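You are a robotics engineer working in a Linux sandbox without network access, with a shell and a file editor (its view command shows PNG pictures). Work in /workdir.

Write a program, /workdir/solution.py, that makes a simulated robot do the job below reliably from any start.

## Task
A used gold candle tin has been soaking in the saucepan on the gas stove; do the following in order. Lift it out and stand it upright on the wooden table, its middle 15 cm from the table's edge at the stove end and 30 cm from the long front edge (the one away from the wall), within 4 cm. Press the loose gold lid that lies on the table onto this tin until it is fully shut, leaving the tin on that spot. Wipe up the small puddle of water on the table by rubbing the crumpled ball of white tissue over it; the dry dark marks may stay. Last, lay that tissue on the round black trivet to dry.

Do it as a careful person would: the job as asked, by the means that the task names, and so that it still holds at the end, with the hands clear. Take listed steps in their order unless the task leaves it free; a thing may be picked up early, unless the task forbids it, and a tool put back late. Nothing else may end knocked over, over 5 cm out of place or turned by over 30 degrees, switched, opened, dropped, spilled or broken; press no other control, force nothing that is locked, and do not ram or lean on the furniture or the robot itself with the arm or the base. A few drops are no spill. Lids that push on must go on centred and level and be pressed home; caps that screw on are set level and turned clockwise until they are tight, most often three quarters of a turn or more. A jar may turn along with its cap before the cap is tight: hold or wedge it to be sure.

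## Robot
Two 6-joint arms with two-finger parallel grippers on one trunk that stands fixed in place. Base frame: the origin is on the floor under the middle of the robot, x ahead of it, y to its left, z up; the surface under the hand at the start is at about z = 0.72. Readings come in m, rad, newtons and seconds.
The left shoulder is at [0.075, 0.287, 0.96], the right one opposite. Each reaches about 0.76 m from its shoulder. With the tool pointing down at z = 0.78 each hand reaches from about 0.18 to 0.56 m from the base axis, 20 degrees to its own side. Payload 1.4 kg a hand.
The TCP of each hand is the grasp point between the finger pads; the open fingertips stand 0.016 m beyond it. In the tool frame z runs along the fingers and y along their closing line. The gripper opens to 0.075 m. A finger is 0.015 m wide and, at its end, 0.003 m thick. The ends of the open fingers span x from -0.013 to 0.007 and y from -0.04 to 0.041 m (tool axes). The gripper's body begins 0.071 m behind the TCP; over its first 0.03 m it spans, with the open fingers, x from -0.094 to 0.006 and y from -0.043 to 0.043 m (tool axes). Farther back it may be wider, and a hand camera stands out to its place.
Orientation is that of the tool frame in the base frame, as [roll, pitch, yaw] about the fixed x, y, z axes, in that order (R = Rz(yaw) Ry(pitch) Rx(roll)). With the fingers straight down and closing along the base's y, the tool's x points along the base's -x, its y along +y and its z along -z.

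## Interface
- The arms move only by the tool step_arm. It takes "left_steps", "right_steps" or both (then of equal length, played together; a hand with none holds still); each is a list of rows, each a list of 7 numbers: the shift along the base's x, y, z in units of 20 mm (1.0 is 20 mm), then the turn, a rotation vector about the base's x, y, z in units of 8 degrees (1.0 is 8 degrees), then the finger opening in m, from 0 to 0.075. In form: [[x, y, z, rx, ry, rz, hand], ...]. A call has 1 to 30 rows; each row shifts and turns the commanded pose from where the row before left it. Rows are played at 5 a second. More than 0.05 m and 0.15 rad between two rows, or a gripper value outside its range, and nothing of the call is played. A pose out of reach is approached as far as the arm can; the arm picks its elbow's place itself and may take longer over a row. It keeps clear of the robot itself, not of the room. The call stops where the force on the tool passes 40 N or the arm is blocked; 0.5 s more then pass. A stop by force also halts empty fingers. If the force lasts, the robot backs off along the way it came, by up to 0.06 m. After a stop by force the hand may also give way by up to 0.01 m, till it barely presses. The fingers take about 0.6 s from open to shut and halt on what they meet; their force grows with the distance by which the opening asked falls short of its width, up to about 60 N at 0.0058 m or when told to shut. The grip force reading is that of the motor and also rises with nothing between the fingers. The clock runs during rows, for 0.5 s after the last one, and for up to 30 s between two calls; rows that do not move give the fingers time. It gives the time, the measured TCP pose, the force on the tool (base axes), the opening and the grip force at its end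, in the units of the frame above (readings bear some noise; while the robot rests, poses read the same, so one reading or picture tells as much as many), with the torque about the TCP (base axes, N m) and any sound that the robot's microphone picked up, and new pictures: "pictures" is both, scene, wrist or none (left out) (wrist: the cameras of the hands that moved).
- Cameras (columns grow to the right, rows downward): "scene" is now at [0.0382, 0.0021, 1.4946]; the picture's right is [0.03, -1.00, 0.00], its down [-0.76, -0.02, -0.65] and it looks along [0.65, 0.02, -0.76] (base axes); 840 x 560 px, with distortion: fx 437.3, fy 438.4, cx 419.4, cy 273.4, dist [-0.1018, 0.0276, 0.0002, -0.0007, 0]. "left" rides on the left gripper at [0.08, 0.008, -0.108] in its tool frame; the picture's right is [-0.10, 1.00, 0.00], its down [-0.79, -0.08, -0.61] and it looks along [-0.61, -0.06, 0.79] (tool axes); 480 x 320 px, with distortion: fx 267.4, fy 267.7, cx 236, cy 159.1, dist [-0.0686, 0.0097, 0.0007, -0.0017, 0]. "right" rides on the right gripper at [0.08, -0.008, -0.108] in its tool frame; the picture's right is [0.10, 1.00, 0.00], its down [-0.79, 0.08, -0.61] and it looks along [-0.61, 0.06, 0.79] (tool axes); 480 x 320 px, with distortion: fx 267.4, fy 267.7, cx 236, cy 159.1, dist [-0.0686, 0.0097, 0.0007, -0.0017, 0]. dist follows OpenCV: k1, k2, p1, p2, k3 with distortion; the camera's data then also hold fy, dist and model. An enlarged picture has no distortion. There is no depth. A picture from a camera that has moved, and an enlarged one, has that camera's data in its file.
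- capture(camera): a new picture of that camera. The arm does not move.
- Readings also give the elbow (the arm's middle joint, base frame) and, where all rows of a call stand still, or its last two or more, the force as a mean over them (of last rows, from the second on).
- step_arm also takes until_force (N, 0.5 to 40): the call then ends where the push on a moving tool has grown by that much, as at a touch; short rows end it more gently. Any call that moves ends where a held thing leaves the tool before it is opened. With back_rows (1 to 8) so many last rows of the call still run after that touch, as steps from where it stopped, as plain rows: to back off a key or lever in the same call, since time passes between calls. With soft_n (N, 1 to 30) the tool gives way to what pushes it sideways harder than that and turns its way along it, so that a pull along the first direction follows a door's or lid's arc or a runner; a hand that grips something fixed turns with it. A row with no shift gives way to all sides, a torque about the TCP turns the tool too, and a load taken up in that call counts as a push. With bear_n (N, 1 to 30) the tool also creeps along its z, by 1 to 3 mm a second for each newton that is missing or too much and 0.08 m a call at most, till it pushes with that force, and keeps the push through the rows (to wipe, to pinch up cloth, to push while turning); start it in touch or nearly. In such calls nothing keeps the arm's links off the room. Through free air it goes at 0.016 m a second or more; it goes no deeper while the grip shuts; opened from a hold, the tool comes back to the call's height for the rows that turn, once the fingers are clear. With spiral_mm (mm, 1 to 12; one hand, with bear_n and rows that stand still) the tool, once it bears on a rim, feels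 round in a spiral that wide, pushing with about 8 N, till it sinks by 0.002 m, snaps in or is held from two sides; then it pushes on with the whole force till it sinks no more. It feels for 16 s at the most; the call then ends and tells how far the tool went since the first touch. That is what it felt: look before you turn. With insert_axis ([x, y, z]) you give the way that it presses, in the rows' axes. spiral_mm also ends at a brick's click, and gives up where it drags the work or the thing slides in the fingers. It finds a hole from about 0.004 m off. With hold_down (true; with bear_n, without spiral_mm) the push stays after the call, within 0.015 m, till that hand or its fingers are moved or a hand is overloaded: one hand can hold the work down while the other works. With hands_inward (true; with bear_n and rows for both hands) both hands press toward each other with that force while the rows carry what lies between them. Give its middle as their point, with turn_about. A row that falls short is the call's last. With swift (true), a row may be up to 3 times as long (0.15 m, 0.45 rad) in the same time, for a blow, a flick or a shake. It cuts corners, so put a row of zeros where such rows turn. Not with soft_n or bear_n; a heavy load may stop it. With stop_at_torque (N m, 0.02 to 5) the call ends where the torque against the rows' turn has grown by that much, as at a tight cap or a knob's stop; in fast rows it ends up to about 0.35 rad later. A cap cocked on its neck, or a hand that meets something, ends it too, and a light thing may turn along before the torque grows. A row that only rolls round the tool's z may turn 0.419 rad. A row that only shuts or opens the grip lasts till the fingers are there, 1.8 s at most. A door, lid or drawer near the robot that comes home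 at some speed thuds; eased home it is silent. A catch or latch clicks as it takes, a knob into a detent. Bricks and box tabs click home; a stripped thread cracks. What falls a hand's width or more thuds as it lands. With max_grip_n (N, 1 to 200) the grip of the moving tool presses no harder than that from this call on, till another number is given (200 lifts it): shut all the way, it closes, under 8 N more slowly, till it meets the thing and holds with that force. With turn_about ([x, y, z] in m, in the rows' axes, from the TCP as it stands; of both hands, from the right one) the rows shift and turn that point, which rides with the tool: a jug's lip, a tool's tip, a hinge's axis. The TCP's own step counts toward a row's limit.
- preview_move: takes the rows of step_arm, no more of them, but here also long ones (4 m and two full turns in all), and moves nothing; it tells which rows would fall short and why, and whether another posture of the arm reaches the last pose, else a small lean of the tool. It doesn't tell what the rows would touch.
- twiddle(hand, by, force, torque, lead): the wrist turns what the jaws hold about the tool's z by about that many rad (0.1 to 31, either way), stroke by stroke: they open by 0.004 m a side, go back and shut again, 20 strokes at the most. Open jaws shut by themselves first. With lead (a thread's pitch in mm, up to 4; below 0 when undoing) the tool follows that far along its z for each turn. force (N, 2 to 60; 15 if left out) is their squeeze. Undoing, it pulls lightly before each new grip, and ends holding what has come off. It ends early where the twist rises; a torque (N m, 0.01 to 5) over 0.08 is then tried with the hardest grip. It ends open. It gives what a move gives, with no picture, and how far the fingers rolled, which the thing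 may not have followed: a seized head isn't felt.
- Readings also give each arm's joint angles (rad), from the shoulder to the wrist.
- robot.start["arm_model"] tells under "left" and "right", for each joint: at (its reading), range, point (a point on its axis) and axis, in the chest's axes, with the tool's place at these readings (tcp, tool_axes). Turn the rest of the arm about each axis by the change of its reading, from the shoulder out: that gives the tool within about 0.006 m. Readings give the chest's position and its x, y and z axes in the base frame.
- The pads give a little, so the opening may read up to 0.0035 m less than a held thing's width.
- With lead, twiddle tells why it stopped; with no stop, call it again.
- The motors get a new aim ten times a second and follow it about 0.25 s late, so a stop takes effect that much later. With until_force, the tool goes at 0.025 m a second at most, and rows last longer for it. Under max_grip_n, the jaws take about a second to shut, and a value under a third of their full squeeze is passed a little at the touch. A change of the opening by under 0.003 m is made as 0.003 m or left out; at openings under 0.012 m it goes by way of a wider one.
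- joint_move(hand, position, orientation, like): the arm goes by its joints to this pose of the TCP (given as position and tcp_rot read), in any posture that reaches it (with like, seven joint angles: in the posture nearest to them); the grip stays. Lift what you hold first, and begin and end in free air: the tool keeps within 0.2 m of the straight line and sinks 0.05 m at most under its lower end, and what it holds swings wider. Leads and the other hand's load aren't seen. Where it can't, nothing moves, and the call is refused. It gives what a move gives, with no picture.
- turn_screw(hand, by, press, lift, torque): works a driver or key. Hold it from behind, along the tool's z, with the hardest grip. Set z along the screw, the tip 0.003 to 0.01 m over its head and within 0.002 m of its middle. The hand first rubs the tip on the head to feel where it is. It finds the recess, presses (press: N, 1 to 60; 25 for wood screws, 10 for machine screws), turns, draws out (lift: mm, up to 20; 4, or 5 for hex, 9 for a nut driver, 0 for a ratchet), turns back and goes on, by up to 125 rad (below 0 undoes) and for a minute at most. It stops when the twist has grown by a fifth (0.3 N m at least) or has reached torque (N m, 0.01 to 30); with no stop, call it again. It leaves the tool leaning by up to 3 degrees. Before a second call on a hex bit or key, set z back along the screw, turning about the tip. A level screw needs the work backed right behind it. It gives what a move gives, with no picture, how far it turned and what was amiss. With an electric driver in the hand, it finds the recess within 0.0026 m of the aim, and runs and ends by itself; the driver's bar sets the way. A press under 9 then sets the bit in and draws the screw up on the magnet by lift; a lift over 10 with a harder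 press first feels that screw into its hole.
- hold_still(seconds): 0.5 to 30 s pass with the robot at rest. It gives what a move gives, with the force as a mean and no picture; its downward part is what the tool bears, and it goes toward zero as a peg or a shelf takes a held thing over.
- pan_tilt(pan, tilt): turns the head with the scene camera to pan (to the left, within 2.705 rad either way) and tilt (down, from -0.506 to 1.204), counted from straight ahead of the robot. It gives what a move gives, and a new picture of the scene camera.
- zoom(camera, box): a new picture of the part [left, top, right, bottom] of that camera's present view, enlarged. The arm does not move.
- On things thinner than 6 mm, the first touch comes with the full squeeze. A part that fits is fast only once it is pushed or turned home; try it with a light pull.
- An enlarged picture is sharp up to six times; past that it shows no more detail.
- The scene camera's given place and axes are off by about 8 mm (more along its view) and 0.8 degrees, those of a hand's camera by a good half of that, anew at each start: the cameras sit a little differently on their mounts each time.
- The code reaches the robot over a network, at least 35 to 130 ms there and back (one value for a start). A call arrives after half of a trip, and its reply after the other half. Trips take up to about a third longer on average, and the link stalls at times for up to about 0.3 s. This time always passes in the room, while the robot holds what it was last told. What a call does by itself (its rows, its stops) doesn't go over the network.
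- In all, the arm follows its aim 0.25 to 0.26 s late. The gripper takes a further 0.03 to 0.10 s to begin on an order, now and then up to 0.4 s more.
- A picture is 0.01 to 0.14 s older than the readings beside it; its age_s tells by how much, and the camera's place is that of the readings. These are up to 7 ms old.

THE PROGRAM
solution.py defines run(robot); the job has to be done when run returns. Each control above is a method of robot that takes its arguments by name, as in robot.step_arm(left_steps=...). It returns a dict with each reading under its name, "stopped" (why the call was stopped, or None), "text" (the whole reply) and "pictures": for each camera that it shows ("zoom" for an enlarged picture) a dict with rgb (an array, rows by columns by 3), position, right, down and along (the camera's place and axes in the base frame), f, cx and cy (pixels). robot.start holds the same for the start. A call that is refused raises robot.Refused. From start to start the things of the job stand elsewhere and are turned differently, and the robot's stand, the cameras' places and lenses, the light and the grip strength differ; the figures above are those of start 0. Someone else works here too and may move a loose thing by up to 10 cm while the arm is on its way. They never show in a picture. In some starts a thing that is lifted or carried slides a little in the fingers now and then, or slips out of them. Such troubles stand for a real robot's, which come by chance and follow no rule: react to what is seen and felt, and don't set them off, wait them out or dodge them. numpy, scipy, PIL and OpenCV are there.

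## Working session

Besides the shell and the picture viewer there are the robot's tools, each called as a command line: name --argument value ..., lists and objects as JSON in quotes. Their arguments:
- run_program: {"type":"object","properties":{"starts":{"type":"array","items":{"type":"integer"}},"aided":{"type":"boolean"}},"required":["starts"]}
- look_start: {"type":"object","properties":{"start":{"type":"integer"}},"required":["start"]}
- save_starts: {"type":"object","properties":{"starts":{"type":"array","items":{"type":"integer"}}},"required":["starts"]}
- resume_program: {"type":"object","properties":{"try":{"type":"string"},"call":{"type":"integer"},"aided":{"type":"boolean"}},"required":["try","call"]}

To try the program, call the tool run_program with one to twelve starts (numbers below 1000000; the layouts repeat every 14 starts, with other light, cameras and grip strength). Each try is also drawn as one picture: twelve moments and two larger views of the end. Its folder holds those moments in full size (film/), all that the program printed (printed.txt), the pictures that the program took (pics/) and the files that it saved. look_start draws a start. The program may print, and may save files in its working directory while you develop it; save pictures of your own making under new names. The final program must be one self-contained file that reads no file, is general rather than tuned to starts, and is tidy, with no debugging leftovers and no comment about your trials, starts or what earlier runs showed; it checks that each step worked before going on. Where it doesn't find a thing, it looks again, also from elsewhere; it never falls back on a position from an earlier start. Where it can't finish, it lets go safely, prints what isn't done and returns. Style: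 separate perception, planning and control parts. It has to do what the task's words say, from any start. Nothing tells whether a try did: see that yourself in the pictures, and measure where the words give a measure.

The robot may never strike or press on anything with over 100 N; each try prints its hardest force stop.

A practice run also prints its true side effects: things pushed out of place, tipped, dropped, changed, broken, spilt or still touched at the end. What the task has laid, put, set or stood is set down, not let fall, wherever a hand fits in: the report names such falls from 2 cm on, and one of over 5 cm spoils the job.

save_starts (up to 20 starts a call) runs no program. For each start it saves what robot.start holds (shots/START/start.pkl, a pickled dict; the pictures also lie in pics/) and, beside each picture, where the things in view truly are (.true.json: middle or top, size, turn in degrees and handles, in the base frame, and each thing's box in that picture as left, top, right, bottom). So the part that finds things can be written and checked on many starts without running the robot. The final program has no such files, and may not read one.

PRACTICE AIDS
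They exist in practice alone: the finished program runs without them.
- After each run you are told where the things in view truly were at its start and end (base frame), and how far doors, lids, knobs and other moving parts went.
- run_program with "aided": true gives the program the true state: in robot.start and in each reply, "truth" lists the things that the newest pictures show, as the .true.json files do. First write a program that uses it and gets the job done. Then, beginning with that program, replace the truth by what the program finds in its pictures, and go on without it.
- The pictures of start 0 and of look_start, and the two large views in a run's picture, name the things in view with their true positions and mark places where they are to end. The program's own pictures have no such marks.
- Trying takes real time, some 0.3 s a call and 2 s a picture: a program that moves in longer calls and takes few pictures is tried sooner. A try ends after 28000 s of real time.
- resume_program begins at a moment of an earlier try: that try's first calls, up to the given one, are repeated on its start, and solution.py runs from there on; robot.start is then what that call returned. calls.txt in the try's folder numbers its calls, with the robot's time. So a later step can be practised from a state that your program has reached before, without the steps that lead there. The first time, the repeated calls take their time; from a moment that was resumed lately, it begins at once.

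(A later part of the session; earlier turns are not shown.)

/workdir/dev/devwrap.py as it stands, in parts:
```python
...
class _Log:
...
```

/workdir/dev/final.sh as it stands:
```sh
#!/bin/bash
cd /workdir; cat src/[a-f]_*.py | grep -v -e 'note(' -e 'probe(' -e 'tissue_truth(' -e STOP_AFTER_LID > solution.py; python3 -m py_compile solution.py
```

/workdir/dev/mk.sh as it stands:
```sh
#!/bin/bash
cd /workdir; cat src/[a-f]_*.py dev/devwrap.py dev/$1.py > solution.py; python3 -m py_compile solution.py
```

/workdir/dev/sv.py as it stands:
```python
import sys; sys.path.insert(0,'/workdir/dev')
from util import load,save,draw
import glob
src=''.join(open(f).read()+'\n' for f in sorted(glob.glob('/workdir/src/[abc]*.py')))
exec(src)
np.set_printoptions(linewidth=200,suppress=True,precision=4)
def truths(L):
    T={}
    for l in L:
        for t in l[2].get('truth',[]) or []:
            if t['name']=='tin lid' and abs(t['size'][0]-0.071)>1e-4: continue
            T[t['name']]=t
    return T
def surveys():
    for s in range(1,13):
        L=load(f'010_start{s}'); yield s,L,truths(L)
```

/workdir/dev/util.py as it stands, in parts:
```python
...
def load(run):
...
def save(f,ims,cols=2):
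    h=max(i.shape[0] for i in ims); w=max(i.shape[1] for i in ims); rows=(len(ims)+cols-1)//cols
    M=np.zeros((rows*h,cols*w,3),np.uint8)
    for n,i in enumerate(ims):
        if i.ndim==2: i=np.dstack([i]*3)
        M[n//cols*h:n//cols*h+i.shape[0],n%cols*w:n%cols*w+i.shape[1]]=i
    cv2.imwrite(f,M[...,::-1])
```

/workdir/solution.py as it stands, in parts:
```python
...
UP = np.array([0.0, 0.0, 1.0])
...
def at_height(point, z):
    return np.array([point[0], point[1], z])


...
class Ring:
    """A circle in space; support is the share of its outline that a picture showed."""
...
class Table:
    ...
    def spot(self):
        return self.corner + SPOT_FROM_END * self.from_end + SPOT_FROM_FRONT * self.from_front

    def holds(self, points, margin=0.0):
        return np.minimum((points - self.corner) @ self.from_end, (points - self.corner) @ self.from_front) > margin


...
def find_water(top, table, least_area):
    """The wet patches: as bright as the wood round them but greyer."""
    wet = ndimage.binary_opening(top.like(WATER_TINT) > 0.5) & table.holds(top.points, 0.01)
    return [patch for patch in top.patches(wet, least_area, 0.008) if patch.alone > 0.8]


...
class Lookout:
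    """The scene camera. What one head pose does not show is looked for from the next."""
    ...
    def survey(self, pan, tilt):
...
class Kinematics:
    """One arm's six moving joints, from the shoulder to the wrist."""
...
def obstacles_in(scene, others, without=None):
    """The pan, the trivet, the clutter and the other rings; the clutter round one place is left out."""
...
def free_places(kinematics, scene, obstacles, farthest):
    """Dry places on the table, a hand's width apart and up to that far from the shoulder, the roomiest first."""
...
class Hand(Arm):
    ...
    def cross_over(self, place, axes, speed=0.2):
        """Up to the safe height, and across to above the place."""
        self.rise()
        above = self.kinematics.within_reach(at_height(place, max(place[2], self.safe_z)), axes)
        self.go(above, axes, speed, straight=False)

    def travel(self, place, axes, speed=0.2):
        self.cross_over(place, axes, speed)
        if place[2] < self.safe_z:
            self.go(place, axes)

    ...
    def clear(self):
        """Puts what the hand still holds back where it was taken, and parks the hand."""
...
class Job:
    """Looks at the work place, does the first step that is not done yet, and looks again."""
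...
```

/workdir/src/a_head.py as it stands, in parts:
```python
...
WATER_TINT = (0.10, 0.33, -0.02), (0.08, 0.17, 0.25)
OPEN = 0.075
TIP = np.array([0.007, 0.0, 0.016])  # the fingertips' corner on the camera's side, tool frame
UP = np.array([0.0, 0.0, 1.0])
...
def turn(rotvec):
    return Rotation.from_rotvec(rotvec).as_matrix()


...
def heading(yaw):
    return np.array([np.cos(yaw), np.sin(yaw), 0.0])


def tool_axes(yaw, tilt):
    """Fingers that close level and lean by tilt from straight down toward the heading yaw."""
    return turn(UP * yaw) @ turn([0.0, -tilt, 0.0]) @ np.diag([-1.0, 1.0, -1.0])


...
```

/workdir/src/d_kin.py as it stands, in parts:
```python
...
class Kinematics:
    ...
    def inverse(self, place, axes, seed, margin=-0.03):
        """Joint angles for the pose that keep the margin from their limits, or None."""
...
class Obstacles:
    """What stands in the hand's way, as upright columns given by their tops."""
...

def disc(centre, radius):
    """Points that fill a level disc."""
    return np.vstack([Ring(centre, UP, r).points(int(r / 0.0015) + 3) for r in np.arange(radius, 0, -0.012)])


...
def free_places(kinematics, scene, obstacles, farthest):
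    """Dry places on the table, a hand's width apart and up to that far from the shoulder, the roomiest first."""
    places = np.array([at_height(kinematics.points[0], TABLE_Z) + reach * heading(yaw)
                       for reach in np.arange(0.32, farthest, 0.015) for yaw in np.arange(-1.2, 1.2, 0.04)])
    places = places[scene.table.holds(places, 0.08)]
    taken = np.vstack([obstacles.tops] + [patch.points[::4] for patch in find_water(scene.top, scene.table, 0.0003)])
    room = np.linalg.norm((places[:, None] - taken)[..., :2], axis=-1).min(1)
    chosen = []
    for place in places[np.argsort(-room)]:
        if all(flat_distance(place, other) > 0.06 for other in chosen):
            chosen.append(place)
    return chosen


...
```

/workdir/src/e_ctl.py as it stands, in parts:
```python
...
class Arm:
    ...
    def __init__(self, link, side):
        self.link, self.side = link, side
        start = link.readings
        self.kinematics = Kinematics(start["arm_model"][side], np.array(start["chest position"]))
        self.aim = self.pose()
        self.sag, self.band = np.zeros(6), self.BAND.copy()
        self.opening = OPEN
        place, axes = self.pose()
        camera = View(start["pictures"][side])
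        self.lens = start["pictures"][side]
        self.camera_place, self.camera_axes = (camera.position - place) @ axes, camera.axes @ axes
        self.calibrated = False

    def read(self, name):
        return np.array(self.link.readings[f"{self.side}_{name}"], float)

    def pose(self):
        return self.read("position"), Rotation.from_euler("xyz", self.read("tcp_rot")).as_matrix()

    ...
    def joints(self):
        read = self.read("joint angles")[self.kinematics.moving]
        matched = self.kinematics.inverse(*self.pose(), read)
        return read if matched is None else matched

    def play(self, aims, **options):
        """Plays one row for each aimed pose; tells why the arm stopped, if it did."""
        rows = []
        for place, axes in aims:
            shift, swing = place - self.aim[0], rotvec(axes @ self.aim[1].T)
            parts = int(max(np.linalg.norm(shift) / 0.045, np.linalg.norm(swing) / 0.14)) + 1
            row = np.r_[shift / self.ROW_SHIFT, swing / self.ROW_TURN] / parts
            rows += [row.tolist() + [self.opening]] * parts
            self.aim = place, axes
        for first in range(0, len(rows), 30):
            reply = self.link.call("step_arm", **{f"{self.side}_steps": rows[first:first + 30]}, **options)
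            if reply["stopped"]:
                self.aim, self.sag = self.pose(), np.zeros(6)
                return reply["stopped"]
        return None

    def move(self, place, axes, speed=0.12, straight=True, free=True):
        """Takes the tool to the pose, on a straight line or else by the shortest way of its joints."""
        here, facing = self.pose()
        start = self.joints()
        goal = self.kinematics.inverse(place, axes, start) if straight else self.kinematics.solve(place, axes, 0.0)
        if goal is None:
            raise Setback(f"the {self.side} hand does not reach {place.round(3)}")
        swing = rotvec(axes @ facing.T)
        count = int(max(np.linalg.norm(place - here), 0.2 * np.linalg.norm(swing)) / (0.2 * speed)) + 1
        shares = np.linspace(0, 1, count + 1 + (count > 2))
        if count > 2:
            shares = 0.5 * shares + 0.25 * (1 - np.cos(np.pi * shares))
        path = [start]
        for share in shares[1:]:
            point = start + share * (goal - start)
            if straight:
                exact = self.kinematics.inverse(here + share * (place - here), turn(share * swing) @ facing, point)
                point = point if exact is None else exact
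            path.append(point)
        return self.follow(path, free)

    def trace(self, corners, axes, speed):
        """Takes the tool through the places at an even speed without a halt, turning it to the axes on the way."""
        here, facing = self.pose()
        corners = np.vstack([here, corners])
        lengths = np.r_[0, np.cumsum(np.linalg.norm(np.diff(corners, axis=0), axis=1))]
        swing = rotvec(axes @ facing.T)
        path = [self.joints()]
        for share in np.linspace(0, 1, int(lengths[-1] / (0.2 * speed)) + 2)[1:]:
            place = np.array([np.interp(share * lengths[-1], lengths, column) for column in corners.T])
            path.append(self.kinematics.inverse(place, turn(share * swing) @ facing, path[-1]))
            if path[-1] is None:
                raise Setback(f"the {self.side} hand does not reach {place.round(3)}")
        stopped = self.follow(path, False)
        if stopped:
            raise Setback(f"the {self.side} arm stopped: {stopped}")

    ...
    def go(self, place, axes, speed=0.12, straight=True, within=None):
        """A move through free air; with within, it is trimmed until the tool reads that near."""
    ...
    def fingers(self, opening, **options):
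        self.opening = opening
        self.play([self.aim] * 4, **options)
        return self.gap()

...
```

```bash
cd /workdir/dev; python3 - <<'E'
from sv import *
L=load('068_start111'); ims=[]; H=[]
for n,l in enumerate(L):
    if l[0]=='zoom' and l[1]['camera']=='scene':
        p=np.asarray(l[2]['pictures']['zoom']['rgb']); h,w=p.shape[:2]; m=cv2.resize(p[h//2-200:h//2+280,w//2-240:w//2+240],(330,330),interpolation=cv2.INTER_AREA).astype(np.float32)
        m=np.clip((m-np.median(m,(0,1)))*2.5+128,0,255).astype(np.uint8); cv2.putText(m,str(n),(4,16),0,0.55,(255,255,0),1); ims.append(m)
    if l[0]=='capture': H.append(np.asarray(l[2]['pictures']['right']['rgb']))
ims.append(cv2.resize(H[0][:,80:400],(330,330)))
save('a.png',ims,4)
E
cd ..; python3 - <<'E'
import json,glob,cv2,pickle,types
from solution import *
st=pickle.load(open('shots/111/start.pkl','rb')); K=Kinematics(st['arm_model']['right'],np.array(st['chest position']))
for d in sorted(glob.glob('runs/059_*')+glob.glob('runs/065_*')):
    f=sorted(glob.glob(d+'/pics/*_scene.png'))[3]; p=json.load(open(f[:-3]+'json')); p['rgb']=cv2.imread(f)[...,::-1].copy()
    lo=Lookout(types.SimpleNamespace(call=lambda *a,**k:{'pictures':{'scene':p}})); lo.survey(0,0); sc=lo.scene
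    tin=Ring(at_height(sc.table.spot,0.774),UP,0.034)
    print(d,f[-13:],sc.table.spot.round(3),[q[:2].round(3).tolist() for q in free_places(K,sc,obstacles_in(sc,[tin]),0.44)[:3]])
E
grep -n "def play" -B2 -A62 src/e_ctl.py | grep -n -e note -e probe; grep -n "def hand_outline" src/*.py
```

```text
runs/059_start104 050_scene.png [ 0.446 -0.095  0.72 ] [[0.324, -0.119], [0.379, -0.326], [0.485, -0.283]]
runs/059_start105 060_scene.png [ 0.444 -0.08   0.72 ] [[0.324, -0.119], [0.394, -0.327], [0.485, -0.283]]
runs/059_start106 058_scene.png [ 0.447 -0.092  0.72 ] [[0.379, -0.326], [0.331, -0.13], [0.359, -0.187]]
runs/059_start107 061_scene.png [ 0.461 -0.098  0.72 ] [[0.42, -0.358], [0.331, -0.13], [0.38, -0.313]]
runs/059_start108 046_scene.png [ 0.446 -0.101  0.72 ] [[0.391, -0.353], [0.331, -0.13], [0.44, -0.315]]
runs/059_start109 047_scene.png [ 0.435 -0.085  0.72 ] [[0.379, -0.326], [0.324, -0.119], [0.418, -0.373]]
runs/065_start111 048_scene.png [ 0.472 -0.107  0.72 ] [[0.344, -0.152], [0.379, -0.326], [0.368, -0.212]]
runs/065_start112 048_scene.png [ 0.444 -0.098  0.72 ] [[0.406, -0.356], [0.331, -0.13], [0.47, -0.316]]
runs/065_start114 049_scene.png [ 0.437 -0.09   0.72 ] [[0.378, -0.338], [0.324, -0.119], [0.429, -0.39]]
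runs/065_start115 050_scene.png [ 0.476 -0.13   0.72 ] [[0.35, -0.164], [0.391, -0.353], [0.371, -0.224]]
src/d_kin.py:66:def hand_outline():
```

View /workdir/dev/a.png

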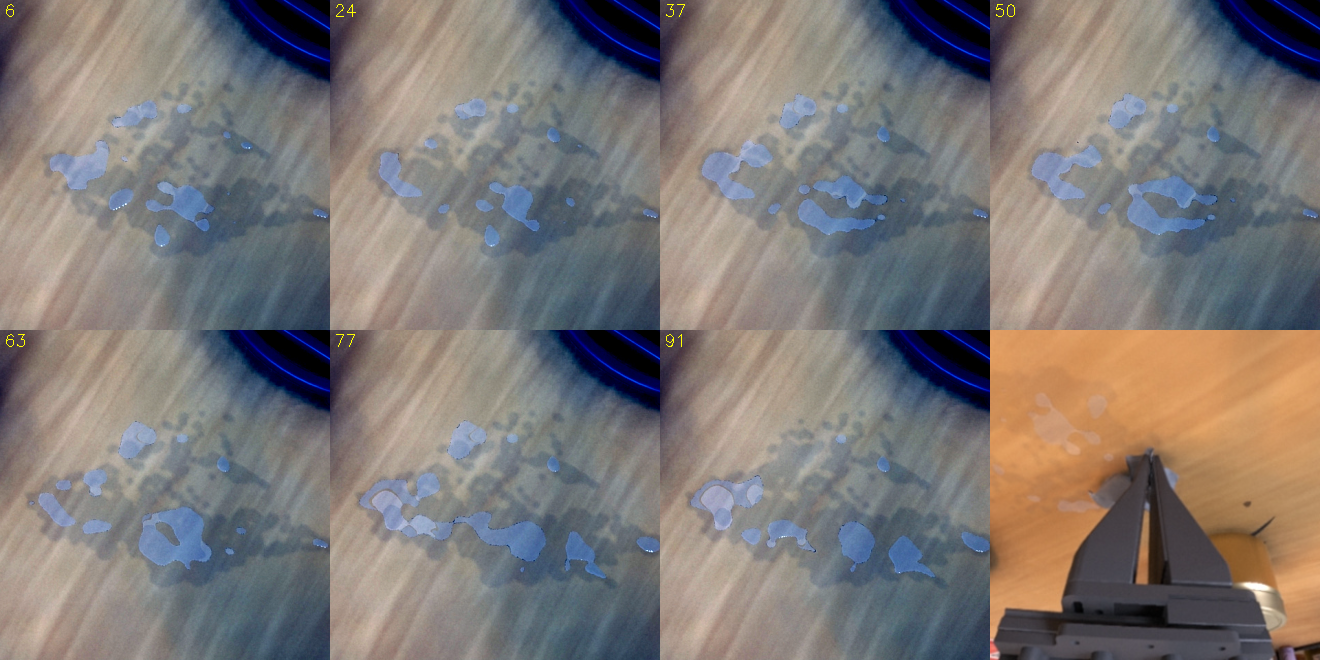

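```bash
cd /workdir; cp -r src src_bak4; python3 - <<'E'
def sub(f,a,b):
    s=open(f).read(); assert s.count(a)==1,(f,a,s.count(a)); open(f,'w').write(s.replace(a,b))
sub('src/a_head.py','OPEN = 0.075\n','PLATE_FRONT, PLATE_TOP = 0.18, 0.865  # the plate that carries the shoulders, with a margin\nOPEN = 0.075\n')
sub('src/d_kin.py','''def disc(centre, radius):''','''def off_plate(place, axes):
    """The tool's place, moved ahead as far as it takes to keep the hand and its camera off the shoulder plate."""
    body = place + Obstacles.BODY @ axes.T
    intrusion = PLATE_FRONT - body[:, 0] - 3 * np.maximum(body[:, 2] - PLATE_TOP, 0.0)
    return place + max(intrusion.max(), 0.0) * heading(0.0)


def disc(centre, radius):''')
sub('src/e_ctl.py','''            if reply["stopped"]:
                self.aim, self.sag = self.pose(), np.zeros(6)
                return reply["stopped"]
''','''            stopped = reply["stopped"] or ("a row fell short" if "out of reach" in reply["text"] else None)
            if stopped:
                self.aim, self.sag = self.pose(), np.zeros(6)
                return stopped
''')
sub('src/e_ctl.py','''        start = self.joints()
        goal = self.kinematics.inverse(place, axes, start)''','''        start, place = self.joints(), off_plate(place, axes)
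        goal = self.kinematics.inverse(place, axes, start)''')
sub('src/e_ctl.py','''                exact = self.kinematics.inverse(here + share * (place - here), turn(share * swing) @ facing, point)
''','''                exact = self.waypoint(here + share * (place - here), turn(share * swing) @ facing, point)
''')
sub('src/e_ctl.py','''            path.append(self.kinematics.inverse(place, turn(share * swing) @ facing, path[-1]))
''','''            path.append(self.waypoint(place, turn(share * swing) @ facing, path[-1]))
''')
sub('src/e_ctl.py','''    def play(self, aims, **options):''','''    def waypoint(self, place, axes, seed):
        return self.kinematics.inverse(off_plate(place, axes), axes, seed)

    def play(self, aims, **options):''')
E
dev/final.sh; diff dev/final_8ecc.py.txt solution.py; cd dev; python3 - <<'E'
# which logged poses would the bend have changed?
import sys,glob,pickle; sys.path.insert(0,'/workdir')
from solution import *
tot=0
for d in sorted(glob.glob('../runs/0[3-6]*/log.pkl')):
    hits=[]; n=0
    with open(d,'rb') as h:
        while True:
            try: name,kw,o=pickle.load(h)
            except Exception: break
            for s in ('left','right'):
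                if s+'_steps' in kw or name=='start' and s+'_position' in o:
                    p=np.array(o[s+'_position']); a=Rotation.from_euler('xyz',o[s+'_tcp_rot']).as_matrix(); dx=(off_plate(p,a)-p)[0]; tot+=1
                    if dx>0: hits.append(f"{n}{s[0]} z{p[2]:.3f} {dx*1e3:.0f}mm")
            n+=1
    if hits: print(d.split('/')[2],hits[:6])
print(tot)
for f in sorted(glob.glob('../shots/*/start.pkl')):
    o=pickle.load(open(f,'rb'))
    for s in ('left','right'):
        p=np.array(o[s+'_position']); a=Rotation.from_euler('xyz',o[s+'_tcp_rot']).as_matrix()
        if (off_plate(p,a)-p)[0]>0: print('start',f,s,p)
E
cat > n4.py <<'E'
def run(robot):
    global off_plate
    b=_Log(robot); job=Job(b); h=job.right; job.left.clear(); h.clear(); ax=tool_axes(0.16,np.radians(12))
    def say(t): print(b.n,t,h.pose()[0],'aim',h.aim[0])
    h.fingers(0.0,max_grip_n=15)
    h.travel(np.array([0.36,-0.19,0.755]),ax); say('down')
    h.trace([np.array([0.26,-0.2,0.755])],ax,0.03); say('bent stroke')
    h.cross_over(np.array([0.5,-0.35,0.75]),ax); say('away')
    h.travel(np.array([0.36,-0.19,0.755]),ax); say('down')
    keep=off_plate; off_plate=lambda p,a:p
    try: h.trace([np.array([0.24,-0.2,0.755])],ax,0.03)
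    except Setback as e: print(e)
    say('unbent stroke'); off_plate=keep
    h.cross_over(np.array([0.5,-0.35,0.75]),ax); say('away')
    h.travel(np.array([0.36,-0.19,0.755]),ax); say('down')
    ax=tool_axes(0.5,np.radians(28)); h.travel(np.array([0.28,-0.16,0.79]),ax); say('standoff'); h.go(np.array([0.325,-0.135,0.76]),ax,0.06); say('hover')
    h.go(np.array([0.28,-0.16,0.79]),ax); say('standoff'); h.clear(); say('parked')
E
./mk.sh n4
```

```text
34a35
> PLATE_FRONT, PLATE_TOP = 0.18, 0.865  # the plate that carries the shoulders, with a margin
795a797,803
> def off_plate(place, axes):
>     """The tool's place, moved ahead as far as it takes to keep the hand and its camera off the shoulder plate."""
>     body = place + Obstacles.BODY @ axes.T
>     intrusion = PLATE_FRONT - body[:, 0] - 3 * np.maximum(body[:, 2] - PLATE_TOP, 0.0)
>     return place + max(intrusion.max(), 0.0) * heading(0.0)
> 
> 
975a984,986
>     def waypoint(self, place, axes, seed):
>         return self.kinematics.inverse(off_plate(place, axes), axes, seed)
> 
987c998,999
<             if reply["stopped"]:
---
>             stopped = reply["stopped"] or ("a row fell short" if "out of reach" in reply["text"] else None)
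>             if stopped:
989c1001
<                 return reply["stopped"]
---
>                 return stopped
995c1007
<         start = self.joints()
---
>         start, place = self.joints(), off_plate(place, axes)
1008c1020
<                 exact = self.kinematics.inverse(here + share * (place - here), turn(share * swing) @ facing, point)
---
>                 exact = self.waypoint(here + share * (place - here), turn(share * swing) @ facing, point)
1022c1034
<             path.append(self.kinematics.inverse(place, turn(share * swing) @ facing, path[-1]))
---
>             path.append(self.waypoint(place, turn(share * swing) @ facing, path[-1]))
039_start41 ['74r z0.759 2mm', '75r z0.749 4mm', '77r z0.742 3mm', '78r z0.741 0mm', '79r z0.740 1mm', '84r z0.792 18mm']
039_start47 ['75r z0.787 13mm']
039_start48 ['74r z0.780 12mm']
040_start48 ['95r z0.779 14mm']
041_start55 ['70r z0.793 8mm', '140r z0.807 4mm']
041_start57 ['59r z0.747 2mm', '60r z0.737 4mm', '61r z0.733 5mm', '62r z0.729 4mm', '63r z0.728 2mm', '70r z0.779 14mm']
041_start61 ['98r z0.786 8mm']
041_start62 ['60r z0.746 14mm', '61r z0.736 14mm', '62r z0.732 16mm', '63r z0.729 13mm', '64r z0.729 12mm', '65r z0.728 9mm']
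042_start54 ['69r z0.783 10mm']
042_start68 ['41r z0.816 1mm', '70r z0.786 8mm']
043_start69 ['96r z0.793 10mm']
045_start54 ['46r z0.814 1mm', '74r z0.781 11mm']
047_start71 ['59r z0.748 5mm', '60r z0.739 7mm', '61r z0.735 7mm', '62r z0.730 8mm', '63r z0.727 7mm', '64r z0.727 5mm']
047_start75 ['60r z0.744 1mm', '62r z0.737 1mm', '70r z0.786 15mm']
048_start85 ['60r z0.746 0mm', '61r z0.736 1mm', '62r z0.731 2mm', '63r z0.728 2mm', '70r z0.783 8mm']
053_start81 ['62r z0.762 1mm', '63r z0.752 3mm', '65r z0.745 3mm', '66r z0.741 0mm', '67r z0.741 0mm', '73r z0.794 15mm']
055_start18 ['150r z0.739 7mm', '151r z0.739 14mm']
055_start32 ['178r z0.740 4mm']
057_start69 ['105r z0.794 10mm', '240r z0.740 0mm']
068_start111 ['100r z0.742 11mm', '101r z0.743 18mm', '103r z0.744 18mm', '104r z0.739 15mm']
6714
```

run_program --starts '[0]' --aided true

```text
start 0: the program ran to its end; ended at 60 s after 23 calls; force stops 0; side effects: none; picture: runs/070_start0/film.png
truly, at the start (base frame, m): used tin middle [0.389, 0.233, 0.775], turned -45.0 degrees; table middle top [0.601, -0.177, 0.72], turned -45.0 degrees; crumpled tissue middle [0.658, -0.157, 0.729], its own corners [[0.613, -0.15, 0.726], [0.663, -0.19, 0.72], [0.699, -0.158, 0.72], [0.656, -0.124, 0.721]], 61% lying open; trivet top [0.556, -0.457, 0.738], turned -122.0 degrees; saucepan middle [0.431, 0.176, 0.785], turned -57.0 degrees; tin lid middle [0.58, -0.042, 0.726], turned -45.0 degrees; gas knob middle [0.272, 0.213, 0.644], turned to -0.0 degrees (shut 0.0, open -120.0)
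truly, at the end (base frame, m): used tin middle [0.389, 0.233, 0.775], turned -45.0 degrees; table middle top [0.601, -0.177, 0.72], turned -45.0 degrees; crumpled tissue middle [0.658, -0.157, 0.729], its own corners [[0.613, -0.15, 0.726], [0.663, -0.19, 0.72], [0.699, -0.158, 0.72], [0.656, -0.124, 0.721]], 61% lying open; trivet top [0.556, -0.457, 0.738], turned -122.0 degrees; saucepan middle [0.431, 0.176, 0.785], turned -57.0 degrees; trivet middle [0.556, -0.457, 0.729], turned -122.0 degrees; gas knob middle [0.272, 0.213, 0.644], turned to -0.0 degrees (shut 0.0, open -120.0)
truly, parts that move: gas knob turns from 0 (shut) to -120 (open) degrees: -0 at the start, -0 to -0 on the way, -0 at the end
5 down [ 0.3591 -0.1898  0.7539] aim [ 0.3577 -0.1921  0.7499]
6 bent stroke [ 0.3075 -0.1982  0.7559] aim [ 0.3089 -0.1996  0.7576]
8 away [ 0.5007 -0.3507  0.8446] aim [ 0.4997 -0.3501  0.8412]
10 down [ 0.359  -0.19    0.7542] aim [ 0.3563 -0.1912  0.7506]
the right arm stopped: a row fell short
11 unbent stroke [ 0.2883 -0.1966  0.7566] aim [ 0.2883 -0.1966  0.7566]
13 away [ 0.502  -0.3507  0.8464] aim [ 0.4985 -0.3498  0.8405]
15 down [ 0.3598 -0.1905  0.7545] aim [ 0.3556 -0.191   0.7494]
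18 standoff [ 0.3188 -0.1607  0.7895] aim [ 0.3141 -0.1629  0.7845]
19 hover [ 0.3237 -0.1362  0.7585] aim [ 0.324  -0.1353  0.7562]
20 standoff [ 0.3206 -0.1584  0.7912] aim [ 0.3154 -0.1606  0.7904]
23 parked [ 0.241  -0.5186  0.9863] aim [ 0.2393 -0.5183  0.989 ]
```

```bash
cd /workdir; dev/final.sh; for s in 105 106 107; do head -4 runs/059_start$s/printed.txt; done; python3 - <<'E'
import cv2,numpy as np,glob,json
ims=[]
for s,k in ((105,7),(106,7),(107,14)):
    F=sorted(glob.glob(f'runs/059_start{s}/pics/*_zoom.png'))
    F=F[:7] if k==7 else F[:7]+F[10:17]
    for f in F:
        im=cv2.imread(f); h,w=im.shape[:2]; c=min(225/w,170/h); im=cv2.resize(im,(int(w*c),int(h*c)),interpolation=cv2.INTER_AREA)
        c=np.zeros((170,225,3),np.uint8); c[:im.shape[0],:im.shape[1]]=im; cv2.putText(c,f'{s}:{f[-12:-9]}',(4,16),0,0.55,(0,255,255),2); ims.append(c)
cv2.imwrite('/workdir/dev/b.png',np.vstack([np.hstack(ims[i:i+7]) for i in range(0,len(ims),7)]))
E
```

```text
Setback: the tin is not where the left hand expects it
The soaked tissue leaves drops and a thin film on 15 square cm
Setback: the tin is not where the left hand expects it
The soaked tissue leaves drops and a thin film on 12 square cm
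Setback: the tin is not where the left hand expects it
Setback: the lid is not where the right hand expects it
The soaked tissue leaves drops and a thin film on 8 square cm
```

View /workdir/dev/b.png

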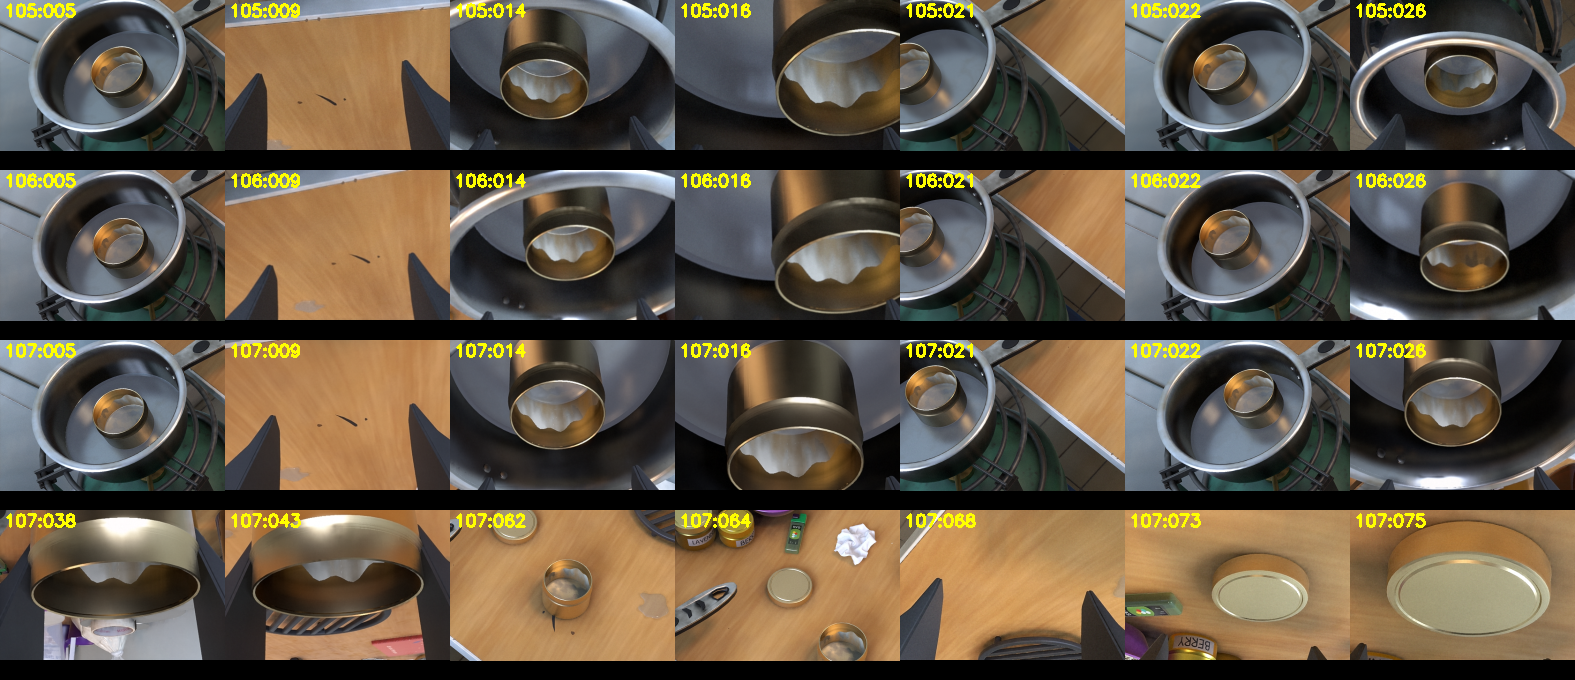

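```bash
cd /workdir; python3 - <<'E'
def sub(f,a,b):
    s=open(f).read(); assert s.count(a)==1,(f,a,s.count(a)); open(f,'w').write(s.replace(a,b))
sub('src/d_kin.py','places = places[scene.table.holds(places, 0.08)]','places = places[scene.table.holds(places, 0.08) & (places[:, 0] > PLATE_FRONT + 0.16)]')
E
dev/final.sh; md5sum solution.py; cp solution.py dev/final_v2.py.txt; awk 'length>120' solution.py | wc -l; grep -n -e 'note(' -e 'open(' -e truth -e pickle solution.py; python3 - <<'E'
import json,glob,cv2,pickle,types
from solution import *
st=pickle.load(open('shots/111/start.pkl','rb')); K=Kinematics(st['arm_model']['right'],np.array(st['chest position'])); KL=Kinematics(st['arm_model']['left'],np.array(st['chest position']))
for d in sorted(glob.glob('runs/059_*')+glob.glob('runs/065_*')+glob.glob('runs/05[24]_*')):
    f=sorted(glob.glob(d+'/pics/*_scene.png'))[3]; p=json.load(open(f[:-3]+'json')); p['rgb']=cv2.imread(f)[...,::-1].copy()
    lo=Lookout(types.SimpleNamespace(call=lambda *a,**k:{'pictures':{'scene':p}})); lo.survey(0,0); sc=lo.scene
    tin=Ring(at_height(sc.table.spot,0.774),UP,0.034); ob=obstacles_in(sc,[tin]); q=free_places(K,sc,ob,0.44)[0]
    taken=np.vstack([ob.tops]+[w.points for w in find_water(sc.top,sc.table,0.0003)])
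    print(d,q[:2].round(3),'room',np.linalg.norm((taken-q)[:,:2],axis=1).min().round(3),'left',len(free_places(KL,sc,obstacles_in(sc,[]),0.58)))
E
```

```text
1d1e14cb9c1f192c5f7d1d386e2cfc3b  solution.py
0
runs/052_start100 [ 0.391 -0.353] room 0.095 left 11
runs/052_start101 [ 0.4   -0.383] room 0.096 left 7
runs/054_start102 [ 0.4   -0.383] room 0.119 left 10
runs/054_start103 [ 0.379 -0.326] room 0.085 left 11
runs/054_start110 [ 0.349 -0.102] room 0.118 left 12
runs/054_start113 [ 0.344 -0.122] room 0.095 left 13
runs/059_start104 [ 0.379 -0.326] room 0.084 left 10
runs/059_start105 [ 0.394 -0.327] room 0.09 left 11
runs/059_start106 [ 0.379 -0.326] room 0.089 left 11
runs/059_start107 [ 0.42  -0.358] room 0.107 left 10
runs/059_start108 [ 0.391 -0.353] room 0.103 left 10
runs/059_start109 [ 0.379 -0.326] room 0.091 left 11
runs/065_start111 [ 0.344 -0.152] room 0.102 left 9
runs/065_start112 [ 0.406 -0.356] room 0.097 left 10
runs/065_start114 [ 0.378 -0.338] room 0.098 left 11
runs/065_start115 [ 0.35  -0.164] room 0.097 left 6
```

run_program --starts '[116,117,118,124,125,127]'

```text
start 116: the program ran to its end; ended at 431 s after 213 calls; force stops 0; side effects: none; picture: runs/071_start116/film.png
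truly, at the start (base frame, m): used tin middle [0.389, 0.233, 0.775], turned -45.0 degrees; table middle top [0.601, -0.177, 0.72], turned -45.0 degrees; crumpled tissue middle [0.658, -0.157, 0.729], its own corners [[0.613, -0.15, 0.726], [0.663, -0.19, 0.72], [0.699, -0.158, 0.72], [0.656, -0.124, 0.721]], 61% lying open; trivet top [0.6, -0.442, 0.738], turned -18.0 degrees; saucepan middle [0.431, 0.176, 0.785], turned -57.0 degrees; gas knob middle [0.272, 0.213, 0.644], turned to -0.0 degrees (shut 0.0, open -120.0); tin lid middle [0.58, -0.042, 0.726], turned -45.0 degrees; pen cap middle [0.623, 0.198, 0.724], turned -108.0 degrees; trivet middle [0.6, -0.442, 0.729], turned -18.0 degrees; bottle cap middle [0.692, 0.158, 0.772], turned -37.0 degrees; tin lid middle [0.677, 0.226, 0.769], turned -47.0 degrees; tin lid middle [0.704, 0.103, 0.769], turned -51.0 degrees; fineliner pen middle [0.66, 0.187, 0.724], turned -108.0 degrees; oil bottle middle [0.692, 0.158, 0.749], turned -37.0 degrees; lighter middle [0.69, -0.062, 0.726], turned -15.0 degrees; candle tin middle [0.677, 0.226, 0.747], turned -47.0 degrees
truly, at the end (base frame, m): used tin middle [0.454, -0.086, 0.747], turned -79.0 degrees; table middle top [0.601, -0.177, 0.72], turned -45.0 degrees; crumpled tissue middle [0.607, -0.451, 0.747], its own corners [[0.587, -0.45, 0.753], [0.591, -0.449, 0.739], [0.629, -0.438, 0.745], [0.605, -0.441, 0.753]], 17% lying open; trivet top [0.6, -0.442, 0.738], turned -18.0 degrees; saucepan middle [0.431, 0.176, 0.785], turned -57.0 degrees; gas knob middle [0.272, 0.213, 0.644], turned to -0.0 degrees (shut 0.0, open -120.0); trivet middle [0.6, -0.442, 0.729], turned -18.0 degrees
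truly, parts that move: gas knob turns from 0 (shut) to -120 (open) degrees: -0 at the start, -0 to -0 on the way, -0 at the end; scale power button slides from 0 (shut) to 1 (open) mm: -0 at the start, -0 to -0 on the way, -0 at the end; scale tare button slides from 0 (shut) to 1 (open) mm: -0 at the start, -0 to -0 on the way, -0 at the end; scale light button slides from 0 (shut) to 1 (open) mm: -0 at the start, -0 to -0 on the way, -0 at the end; lighter button slides from 0 (shut) to 4 (open) mm: -0 at the start, -0 to -0 on the way, -0 at the end; notebook cover turns from 0 (shut) to 178 (open) degrees: -0 at the start, -0 to -0 on the way, -0 at the end
The soaked tissue leaves drops and a thin film on 13 square cm

start 117: the program ran to its end; ended at 430 s after 209 calls; force stops 0; side effects: none; picture: runs/071_start117/film.png
truly, at the start (base frame, m): used tin middle [0.389, 0.233, 0.775], turned -45.0 degrees; table middle top [0.601, -0.177, 0.72], turned -45.0 degrees; crumpled tissue middle [0.658, -0.157, 0.729], its own corners [[0.613, -0.15, 0.726], [0.663, -0.19, 0.72], [0.699, -0.158, 0.72], [0.656, -0.124, 0.721]], 61% lying open; saucepan middle [0.431, 0.176, 0.785], turned -57.0 degrees; tin lid middle [0.58, -0.042, 0.726], turned -45.0 degrees; trivet middle [0.552, -0.356, 0.729], turned 71.0 degrees; gas knob middle [0.272, 0.213, 0.644], turned to -0.0 degrees (shut 0.0, open -120.0)
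truly, at the end (base frame, m): used tin middle [0.443, -0.088, 0.747], turned -82.0 degrees; table middle top [0.601, -0.177, 0.72], turned -45.0 degrees; crumpled tissue middle [0.563, -0.358, 0.745], its own corners [[0.531, -0.348, 0.754], [0.572, -0.365, 0.739], [0.605, -0.363, 0.744], [0.551, -0.344, 0.74]], 30% lying open; trivet top [0.552, -0.356, 0.738], turned 71.0 degrees; saucepan middle [0.431, 0.176, 0.785], turned -57.0 degrees; gas knob middle [0.272, 0.213, 0.644], turned to -0.0 degrees (shut 0.0, open -120.0); trivet middle [0.552, -0.356, 0.729], turned 71.0 degrees
truly, parts that move: gas knob turns from 0 (shut) to -120 (open) degrees: -0 at the start, -0 to -0 on the way, -0 at the end; lighter button slides from 0 (shut) to 4 (open) mm: -0 at the start, -0 to -0 on the way, -0 at the end; scale power button slides from 0 (shut) to 1 (open) mm: -0 at the start, -0 to -0 on the way, -0 at the end; scale tare button slides from 0 (shut) to 1 (open) mm: -0 at the start, -0 to -0 on the way, -0 at the end; scale light button slides from 0 (shut) to 1 (open) mm: -0 at the start, -0 to -0 on the way, -0 at the end; notebook cover turns from 0 (shut) to 178 (open) degrees: -0 at the start, -0 to -0 on the way, -0 at the end
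The soaked tissue leaves drops and a thin film on 11 square cm

start 118: the program ran to its end; ended at 438 s after 217 calls; force stops 0; side effects: none; picture: runs/071_start118/film.png
truly, at the start (base frame, m): used tin middle [0.389, 0.233, 0.775], turned -45.0 degrees; table middle top [0.601, -0.177, 0.72], turned -45.0 degrees; crumpled tissue middle [0.658, -0.157, 0.729], its own corners [[0.613, -0.15, 0.726], [0.663, -0.19, 0.72], [0.699, -0.158, 0.72], [0.656, -0.124, 0.721]], 61% lying open; trivet top [0.527, -0.438, 0.738], turned -136.0 degrees; saucepan middle [0.431, 0.176, 0.785], turned -57.0 degrees; gas knob middle [0.272, 0.213, 0.644], turned to -0.0 degrees (shut 0.0, open -120.0); pen cap middle [0.623, 0.198, 0.724], turned -108.0 degrees; tin lid middle [0.58, -0.042, 0.726], turned -45.0 degrees; tin lid middle [0.677, 0.226, 0.769], turned -47.0 degrees; bottle cap middle [0.692, 0.158, 0.772], turned -37.0 degrees; fineliner pen middle [0.66, 0.187, 0.724], turned -108.0 degrees; candle tin middle [0.677, 0.226, 0.747], turned -47.0 degrees; tin lid middle [0.704, 0.103, 0.769], turned -51.0 degrees; oil bottle middle [0.692, 0.158, 0.749], turned -37.0 degrees; bottle cap middle [0.716, 0.165, 0.772], turned 75.0 degrees; bottle cap middle [0.712, 0.326, 0.907], turned -45.0 degrees
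truly, at the end (base frame, m): used tin middle [0.444, -0.093, 0.747], turned -81.0 degrees; table middle top [0.601, -0.177, 0.72], turned -45.0 degrees; crumpled tissue middle [0.517, -0.432, 0.747], its own corners [[0.494, -0.413, 0.747], [0.514, -0.442, 0.739], [0.537, -0.443, 0.744], [0.537, -0.416, 0.745]], 28% lying open; trivet top [0.527, -0.438, 0.738], turned -136.0 degrees; saucepan middle [0.431, 0.176, 0.785], turned -57.0 degrees; trivet middle [0.527, -0.438, 0.729], turned -136.0 degrees; gas knob middle [0.272, 0.213, 0.644], turned to -0.0 degrees (shut 0.0, open -120.0)
truly, parts that move: gas knob turns from 0 (shut) to -120 (open) degrees: -0 at the start, -0 to -0 on the way, -0 at the end; scale power button slides from 0 (shut) to 1 (open) mm: -0 at the start, -0 to -0 on the way, -0 at the end; lighter button slides from 0 (shut) to 4 (open) mm: -0 at the start, -0 to -0 on the way, -0 at the end; notebook cover turns from 0 (shut) to 178 (open) degrees: -0 at the start, -0 to -0 on the way, -0 at the end
The soaked tissue leaves drops and a thin film on 9 square cm

start 124: the program ran to its end; ended at 448 s after 223 calls; force stops 0; side effects: none; picture: runs/071_start124/film.png
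truly, at the start (base frame, m): used tin middle [0.424, 0.269, 0.775], turned -45.0 degrees; table middle top [0.636, -0.141, 0.72], turned -45.0 degrees; crumpled tissue middle [0.694, -0.121, 0.729], its own corners [[0.648, -0.115, 0.726], [0.698, -0.155, 0.72], [0.734, -0.123, 0.72], [0.691, -0.089, 0.721]], 61% lying open; trivet top [0.536, -0.387, 0.738], turned -152.0 degrees; saucepan middle [0.467, 0.212, 0.785], turned -57.0 degrees; trivet middle [0.536, -0.387, 0.729], turned -152.0 degrees; tin lid middle [0.615, -0.007, 0.726], turned -45.0 degrees; gas knob middle [0.308, 0.248, 0.644], turned to -0.0 degrees (shut 0.0, open -120.0)
truly, at the end (base frame, m): used tin middle [0.488, -0.056, 0.747], turned -58.0 degrees; table middle top [0.636, -0.141, 0.72], turned -45.0 degrees; crumpled tissue middle [0.553, -0.373, 0.745], its own corners [[0.531, -0.362, 0.751], [0.558, -0.386, 0.738], [0.581, -0.397, 0.743], [0.553, -0.347, 0.741]], 28% lying open; trivet top [0.536, -0.387, 0.738], turned -152.0 degrees; saucepan middle [0.467, 0.212, 0.785], turned -57.0 degrees; trivet middle [0.536, -0.387, 0.729], turned -152.0 degrees; gas knob middle [0.308, 0.248, 0.644], turned to -0.0 degrees (shut 0.0, open -120.0)
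truly, parts that move: gas knob turns from 0 (shut) to -120 (open) degrees: -0 at the start, -0 to -0 on the way, -0 at the end; lighter button slides from 0 (shut) to 4 (open) mm: -0 at the start, -0 to -0 on the way, -0 at the end; scale power button slides from 0 (shut) to 1 (open) mm: -0 at the start, -0 to -0 on the way, -0 at the end; notebook cover turns from 0 (shut) to 178 (open) degrees: -0 at the start, -0 to -0 on the way, -0 at the end
Setback: the tin is not where the left hand expects it
The soaked tissue leaves drops and a thin film on 9 square cm

start 125: the program ran to its end; ended at 435 s after 218 calls; force stops 0; side effects: none; picture: runs/071_start125/film.png
truly, at the start (base frame, m): used tin middle [0.389, 0.234, 0.775], turned -45.0 degrees; table middle top [0.601, -0.177, 0.72], turned -45.0 degrees; crumpled tissue middle [0.658, -0.156, 0.729], its own corners [[0.613, -0.15, 0.726], [0.663, -0.19, 0.72], [0.699, -0.158, 0.72], [0.656, -0.124, 0.721]], 61% lying open; trivet top [0.522, -0.367, 0.738], turned 44.0 degrees; saucepan middle [0.431, 0.176, 0.785], turned -57.0 degrees; gas knob middle [0.272, 0.213, 0.644], turned to -0.0 degrees (shut 0.0, open -120.0); pen cap middle [0.623, 0.198, 0.724], turned -108.0 degrees; tin lid middle [0.58, -0.042, 0.726], turned -45.0 degrees; tin lid middle [0.677, 0.226, 0.769], turned -47.0 degrees; bottle cap middle [0.691, 0.158, 0.772], turned -37.0 degrees; fineliner pen middle [0.66, 0.188, 0.724], turned -108.0 degrees; tin lid middle [0.704, 0.104, 0.769], turned -51.0 degrees; oil bottle middle [0.691, 0.158, 0.749], turned -37.0 degrees; candle tin middle [0.677, 0.226, 0.747], turned -47.0 degrees; bottle cap middle [0.716, 0.165, 0.772], turned 75.0 degrees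; candle tin middle [0.704, 0.104, 0.747], turned -51.0 degrees
truly, at the end (base frame, m): used tin middle [0.456, -0.078, 0.747], turned -87.0 degrees; table middle top [0.601, -0.177, 0.72], turned -45.0 degrees; crumpled tissue middle [0.527, -0.351, 0.745], its own corners [[0.5, -0.343, 0.746], [0.538, -0.361, 0.738], [0.552, -0.363, 0.746], [0.527, -0.333, 0.739]], 25% lying open; trivet top [0.522, -0.367, 0.738], turned 44.0 degrees; saucepan middle [0.431, 0.176, 0.785], turned -57.0 degrees; trivet middle [0.522, -0.367, 0.729], turned 44.0 degrees; gas knob middle [0.272, 0.213, 0.644], turned to -0.0 degrees (shut 0.0, open -120.0)
truly, parts that move: gas knob turns from 0 (shut) to -120 (open) degrees: -0 at the start, -0 to -0 on the way, -0 at the end; lighter button slides from 0 (shut) to 4 (open) mm: -0 at the start, -0 to -0 on the way, -0 at the end; notebook cover turns from 0 (shut) to 178 (open) degrees: -0 at the start, -0 to -0 on the way, -0 at the end
The soaked tissue leaves drops and a thin film on 23 square cm

start 127: the program ran to its end; ended at 482 s after 262 calls; force stops 0; side effects: none; picture: runs/071_start127/film.png
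truly, at the start (base frame, m): used tin middle [0.424, 0.269, 0.775], turned -45.0 degrees; table middle top [0.636, -0.141, 0.72], turned -45.0 degrees; crumpled tissue middle [0.694, -0.121, 0.729], its own corners [[0.648, -0.115, 0.726], [0.698, -0.155, 0.72], [0.734, -0.123, 0.72], [0.691, -0.089, 0.721]], 61% lying open; trivet top [0.574, -0.397, 0.738], turned -117.0 degrees; saucepan middle [0.467, 0.212, 0.785], turned -57.0 degrees; gas knob middle [0.308, 0.248, 0.644], turned to -0.0 degrees (shut 0.0, open -120.0); pen cap middle [0.659, 0.233, 0.724], turned -108.0 degrees; tin lid middle [0.615, -0.007, 0.726], turned -45.0 degrees; tin lid middle [0.712, 0.261, 0.769], turned -47.0 degrees; bottle cap middle [0.727, 0.193, 0.772], turned -37.0 degrees; fineliner pen middle [0.695, 0.223, 0.724], turned -108.0 degrees; candle tin middle [0.712, 0.261, 0.747], turned -47.0 degrees; oil bottle middle [0.727, 0.193, 0.749], turned -37.0 degrees; tin lid middle [0.74, 0.139, 0.769], turned -51.0 degrees; bottle cap middle [0.748, 0.361, 0.907], turned -45.0 degrees; bottle cap middle [0.752, 0.2, 0.772], turned 75.0 degrees
truly, at the end (base frame, m): used tin middle [0.474, -0.049, 0.747], turned -91.0 degrees; table middle top [0.636, -0.141, 0.72], turned -45.0 degrees; crumpled tissue middle [0.559, -0.398, 0.742], its own corners [[0.557, -0.404, 0.748], [0.562, -0.416, 0.739], [0.58, -0.397, 0.741], [0.538, -0.386, 0.739]], 18% lying open; trivet top [0.574, -0.397, 0.738], turned -117.0 degrees; saucepan middle [0.467, 0.212, 0.785], turned -57.0 degrees; gas knob middle [0.308, 0.248, 0.644], turned to -0.0 degrees (shut 0.0, open -120.0)
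truly, parts that move: gas knob turns from 0 (shut) to -120 (open) degrees: -0 at the start, -0 to -0 on the way, -0 at the end; lighter button slides from 0 (shut) to 4 (open) mm: -0 at the start, -0 to -0 on the way, -0 at the end; scale power button slides from 0 (shut) to 1 (open) mm: -0 at the start, -0 to -0 on the way, -0 at the end; notebook cover turns from 0 (shut) to 178 (open) degrees: -0 at the start, -0 to -0 on the way, -0 at the end
Setback: the right arm stopped: a row fell short
The soaked tissue leaves drops and a thin film on 12 square cm
```

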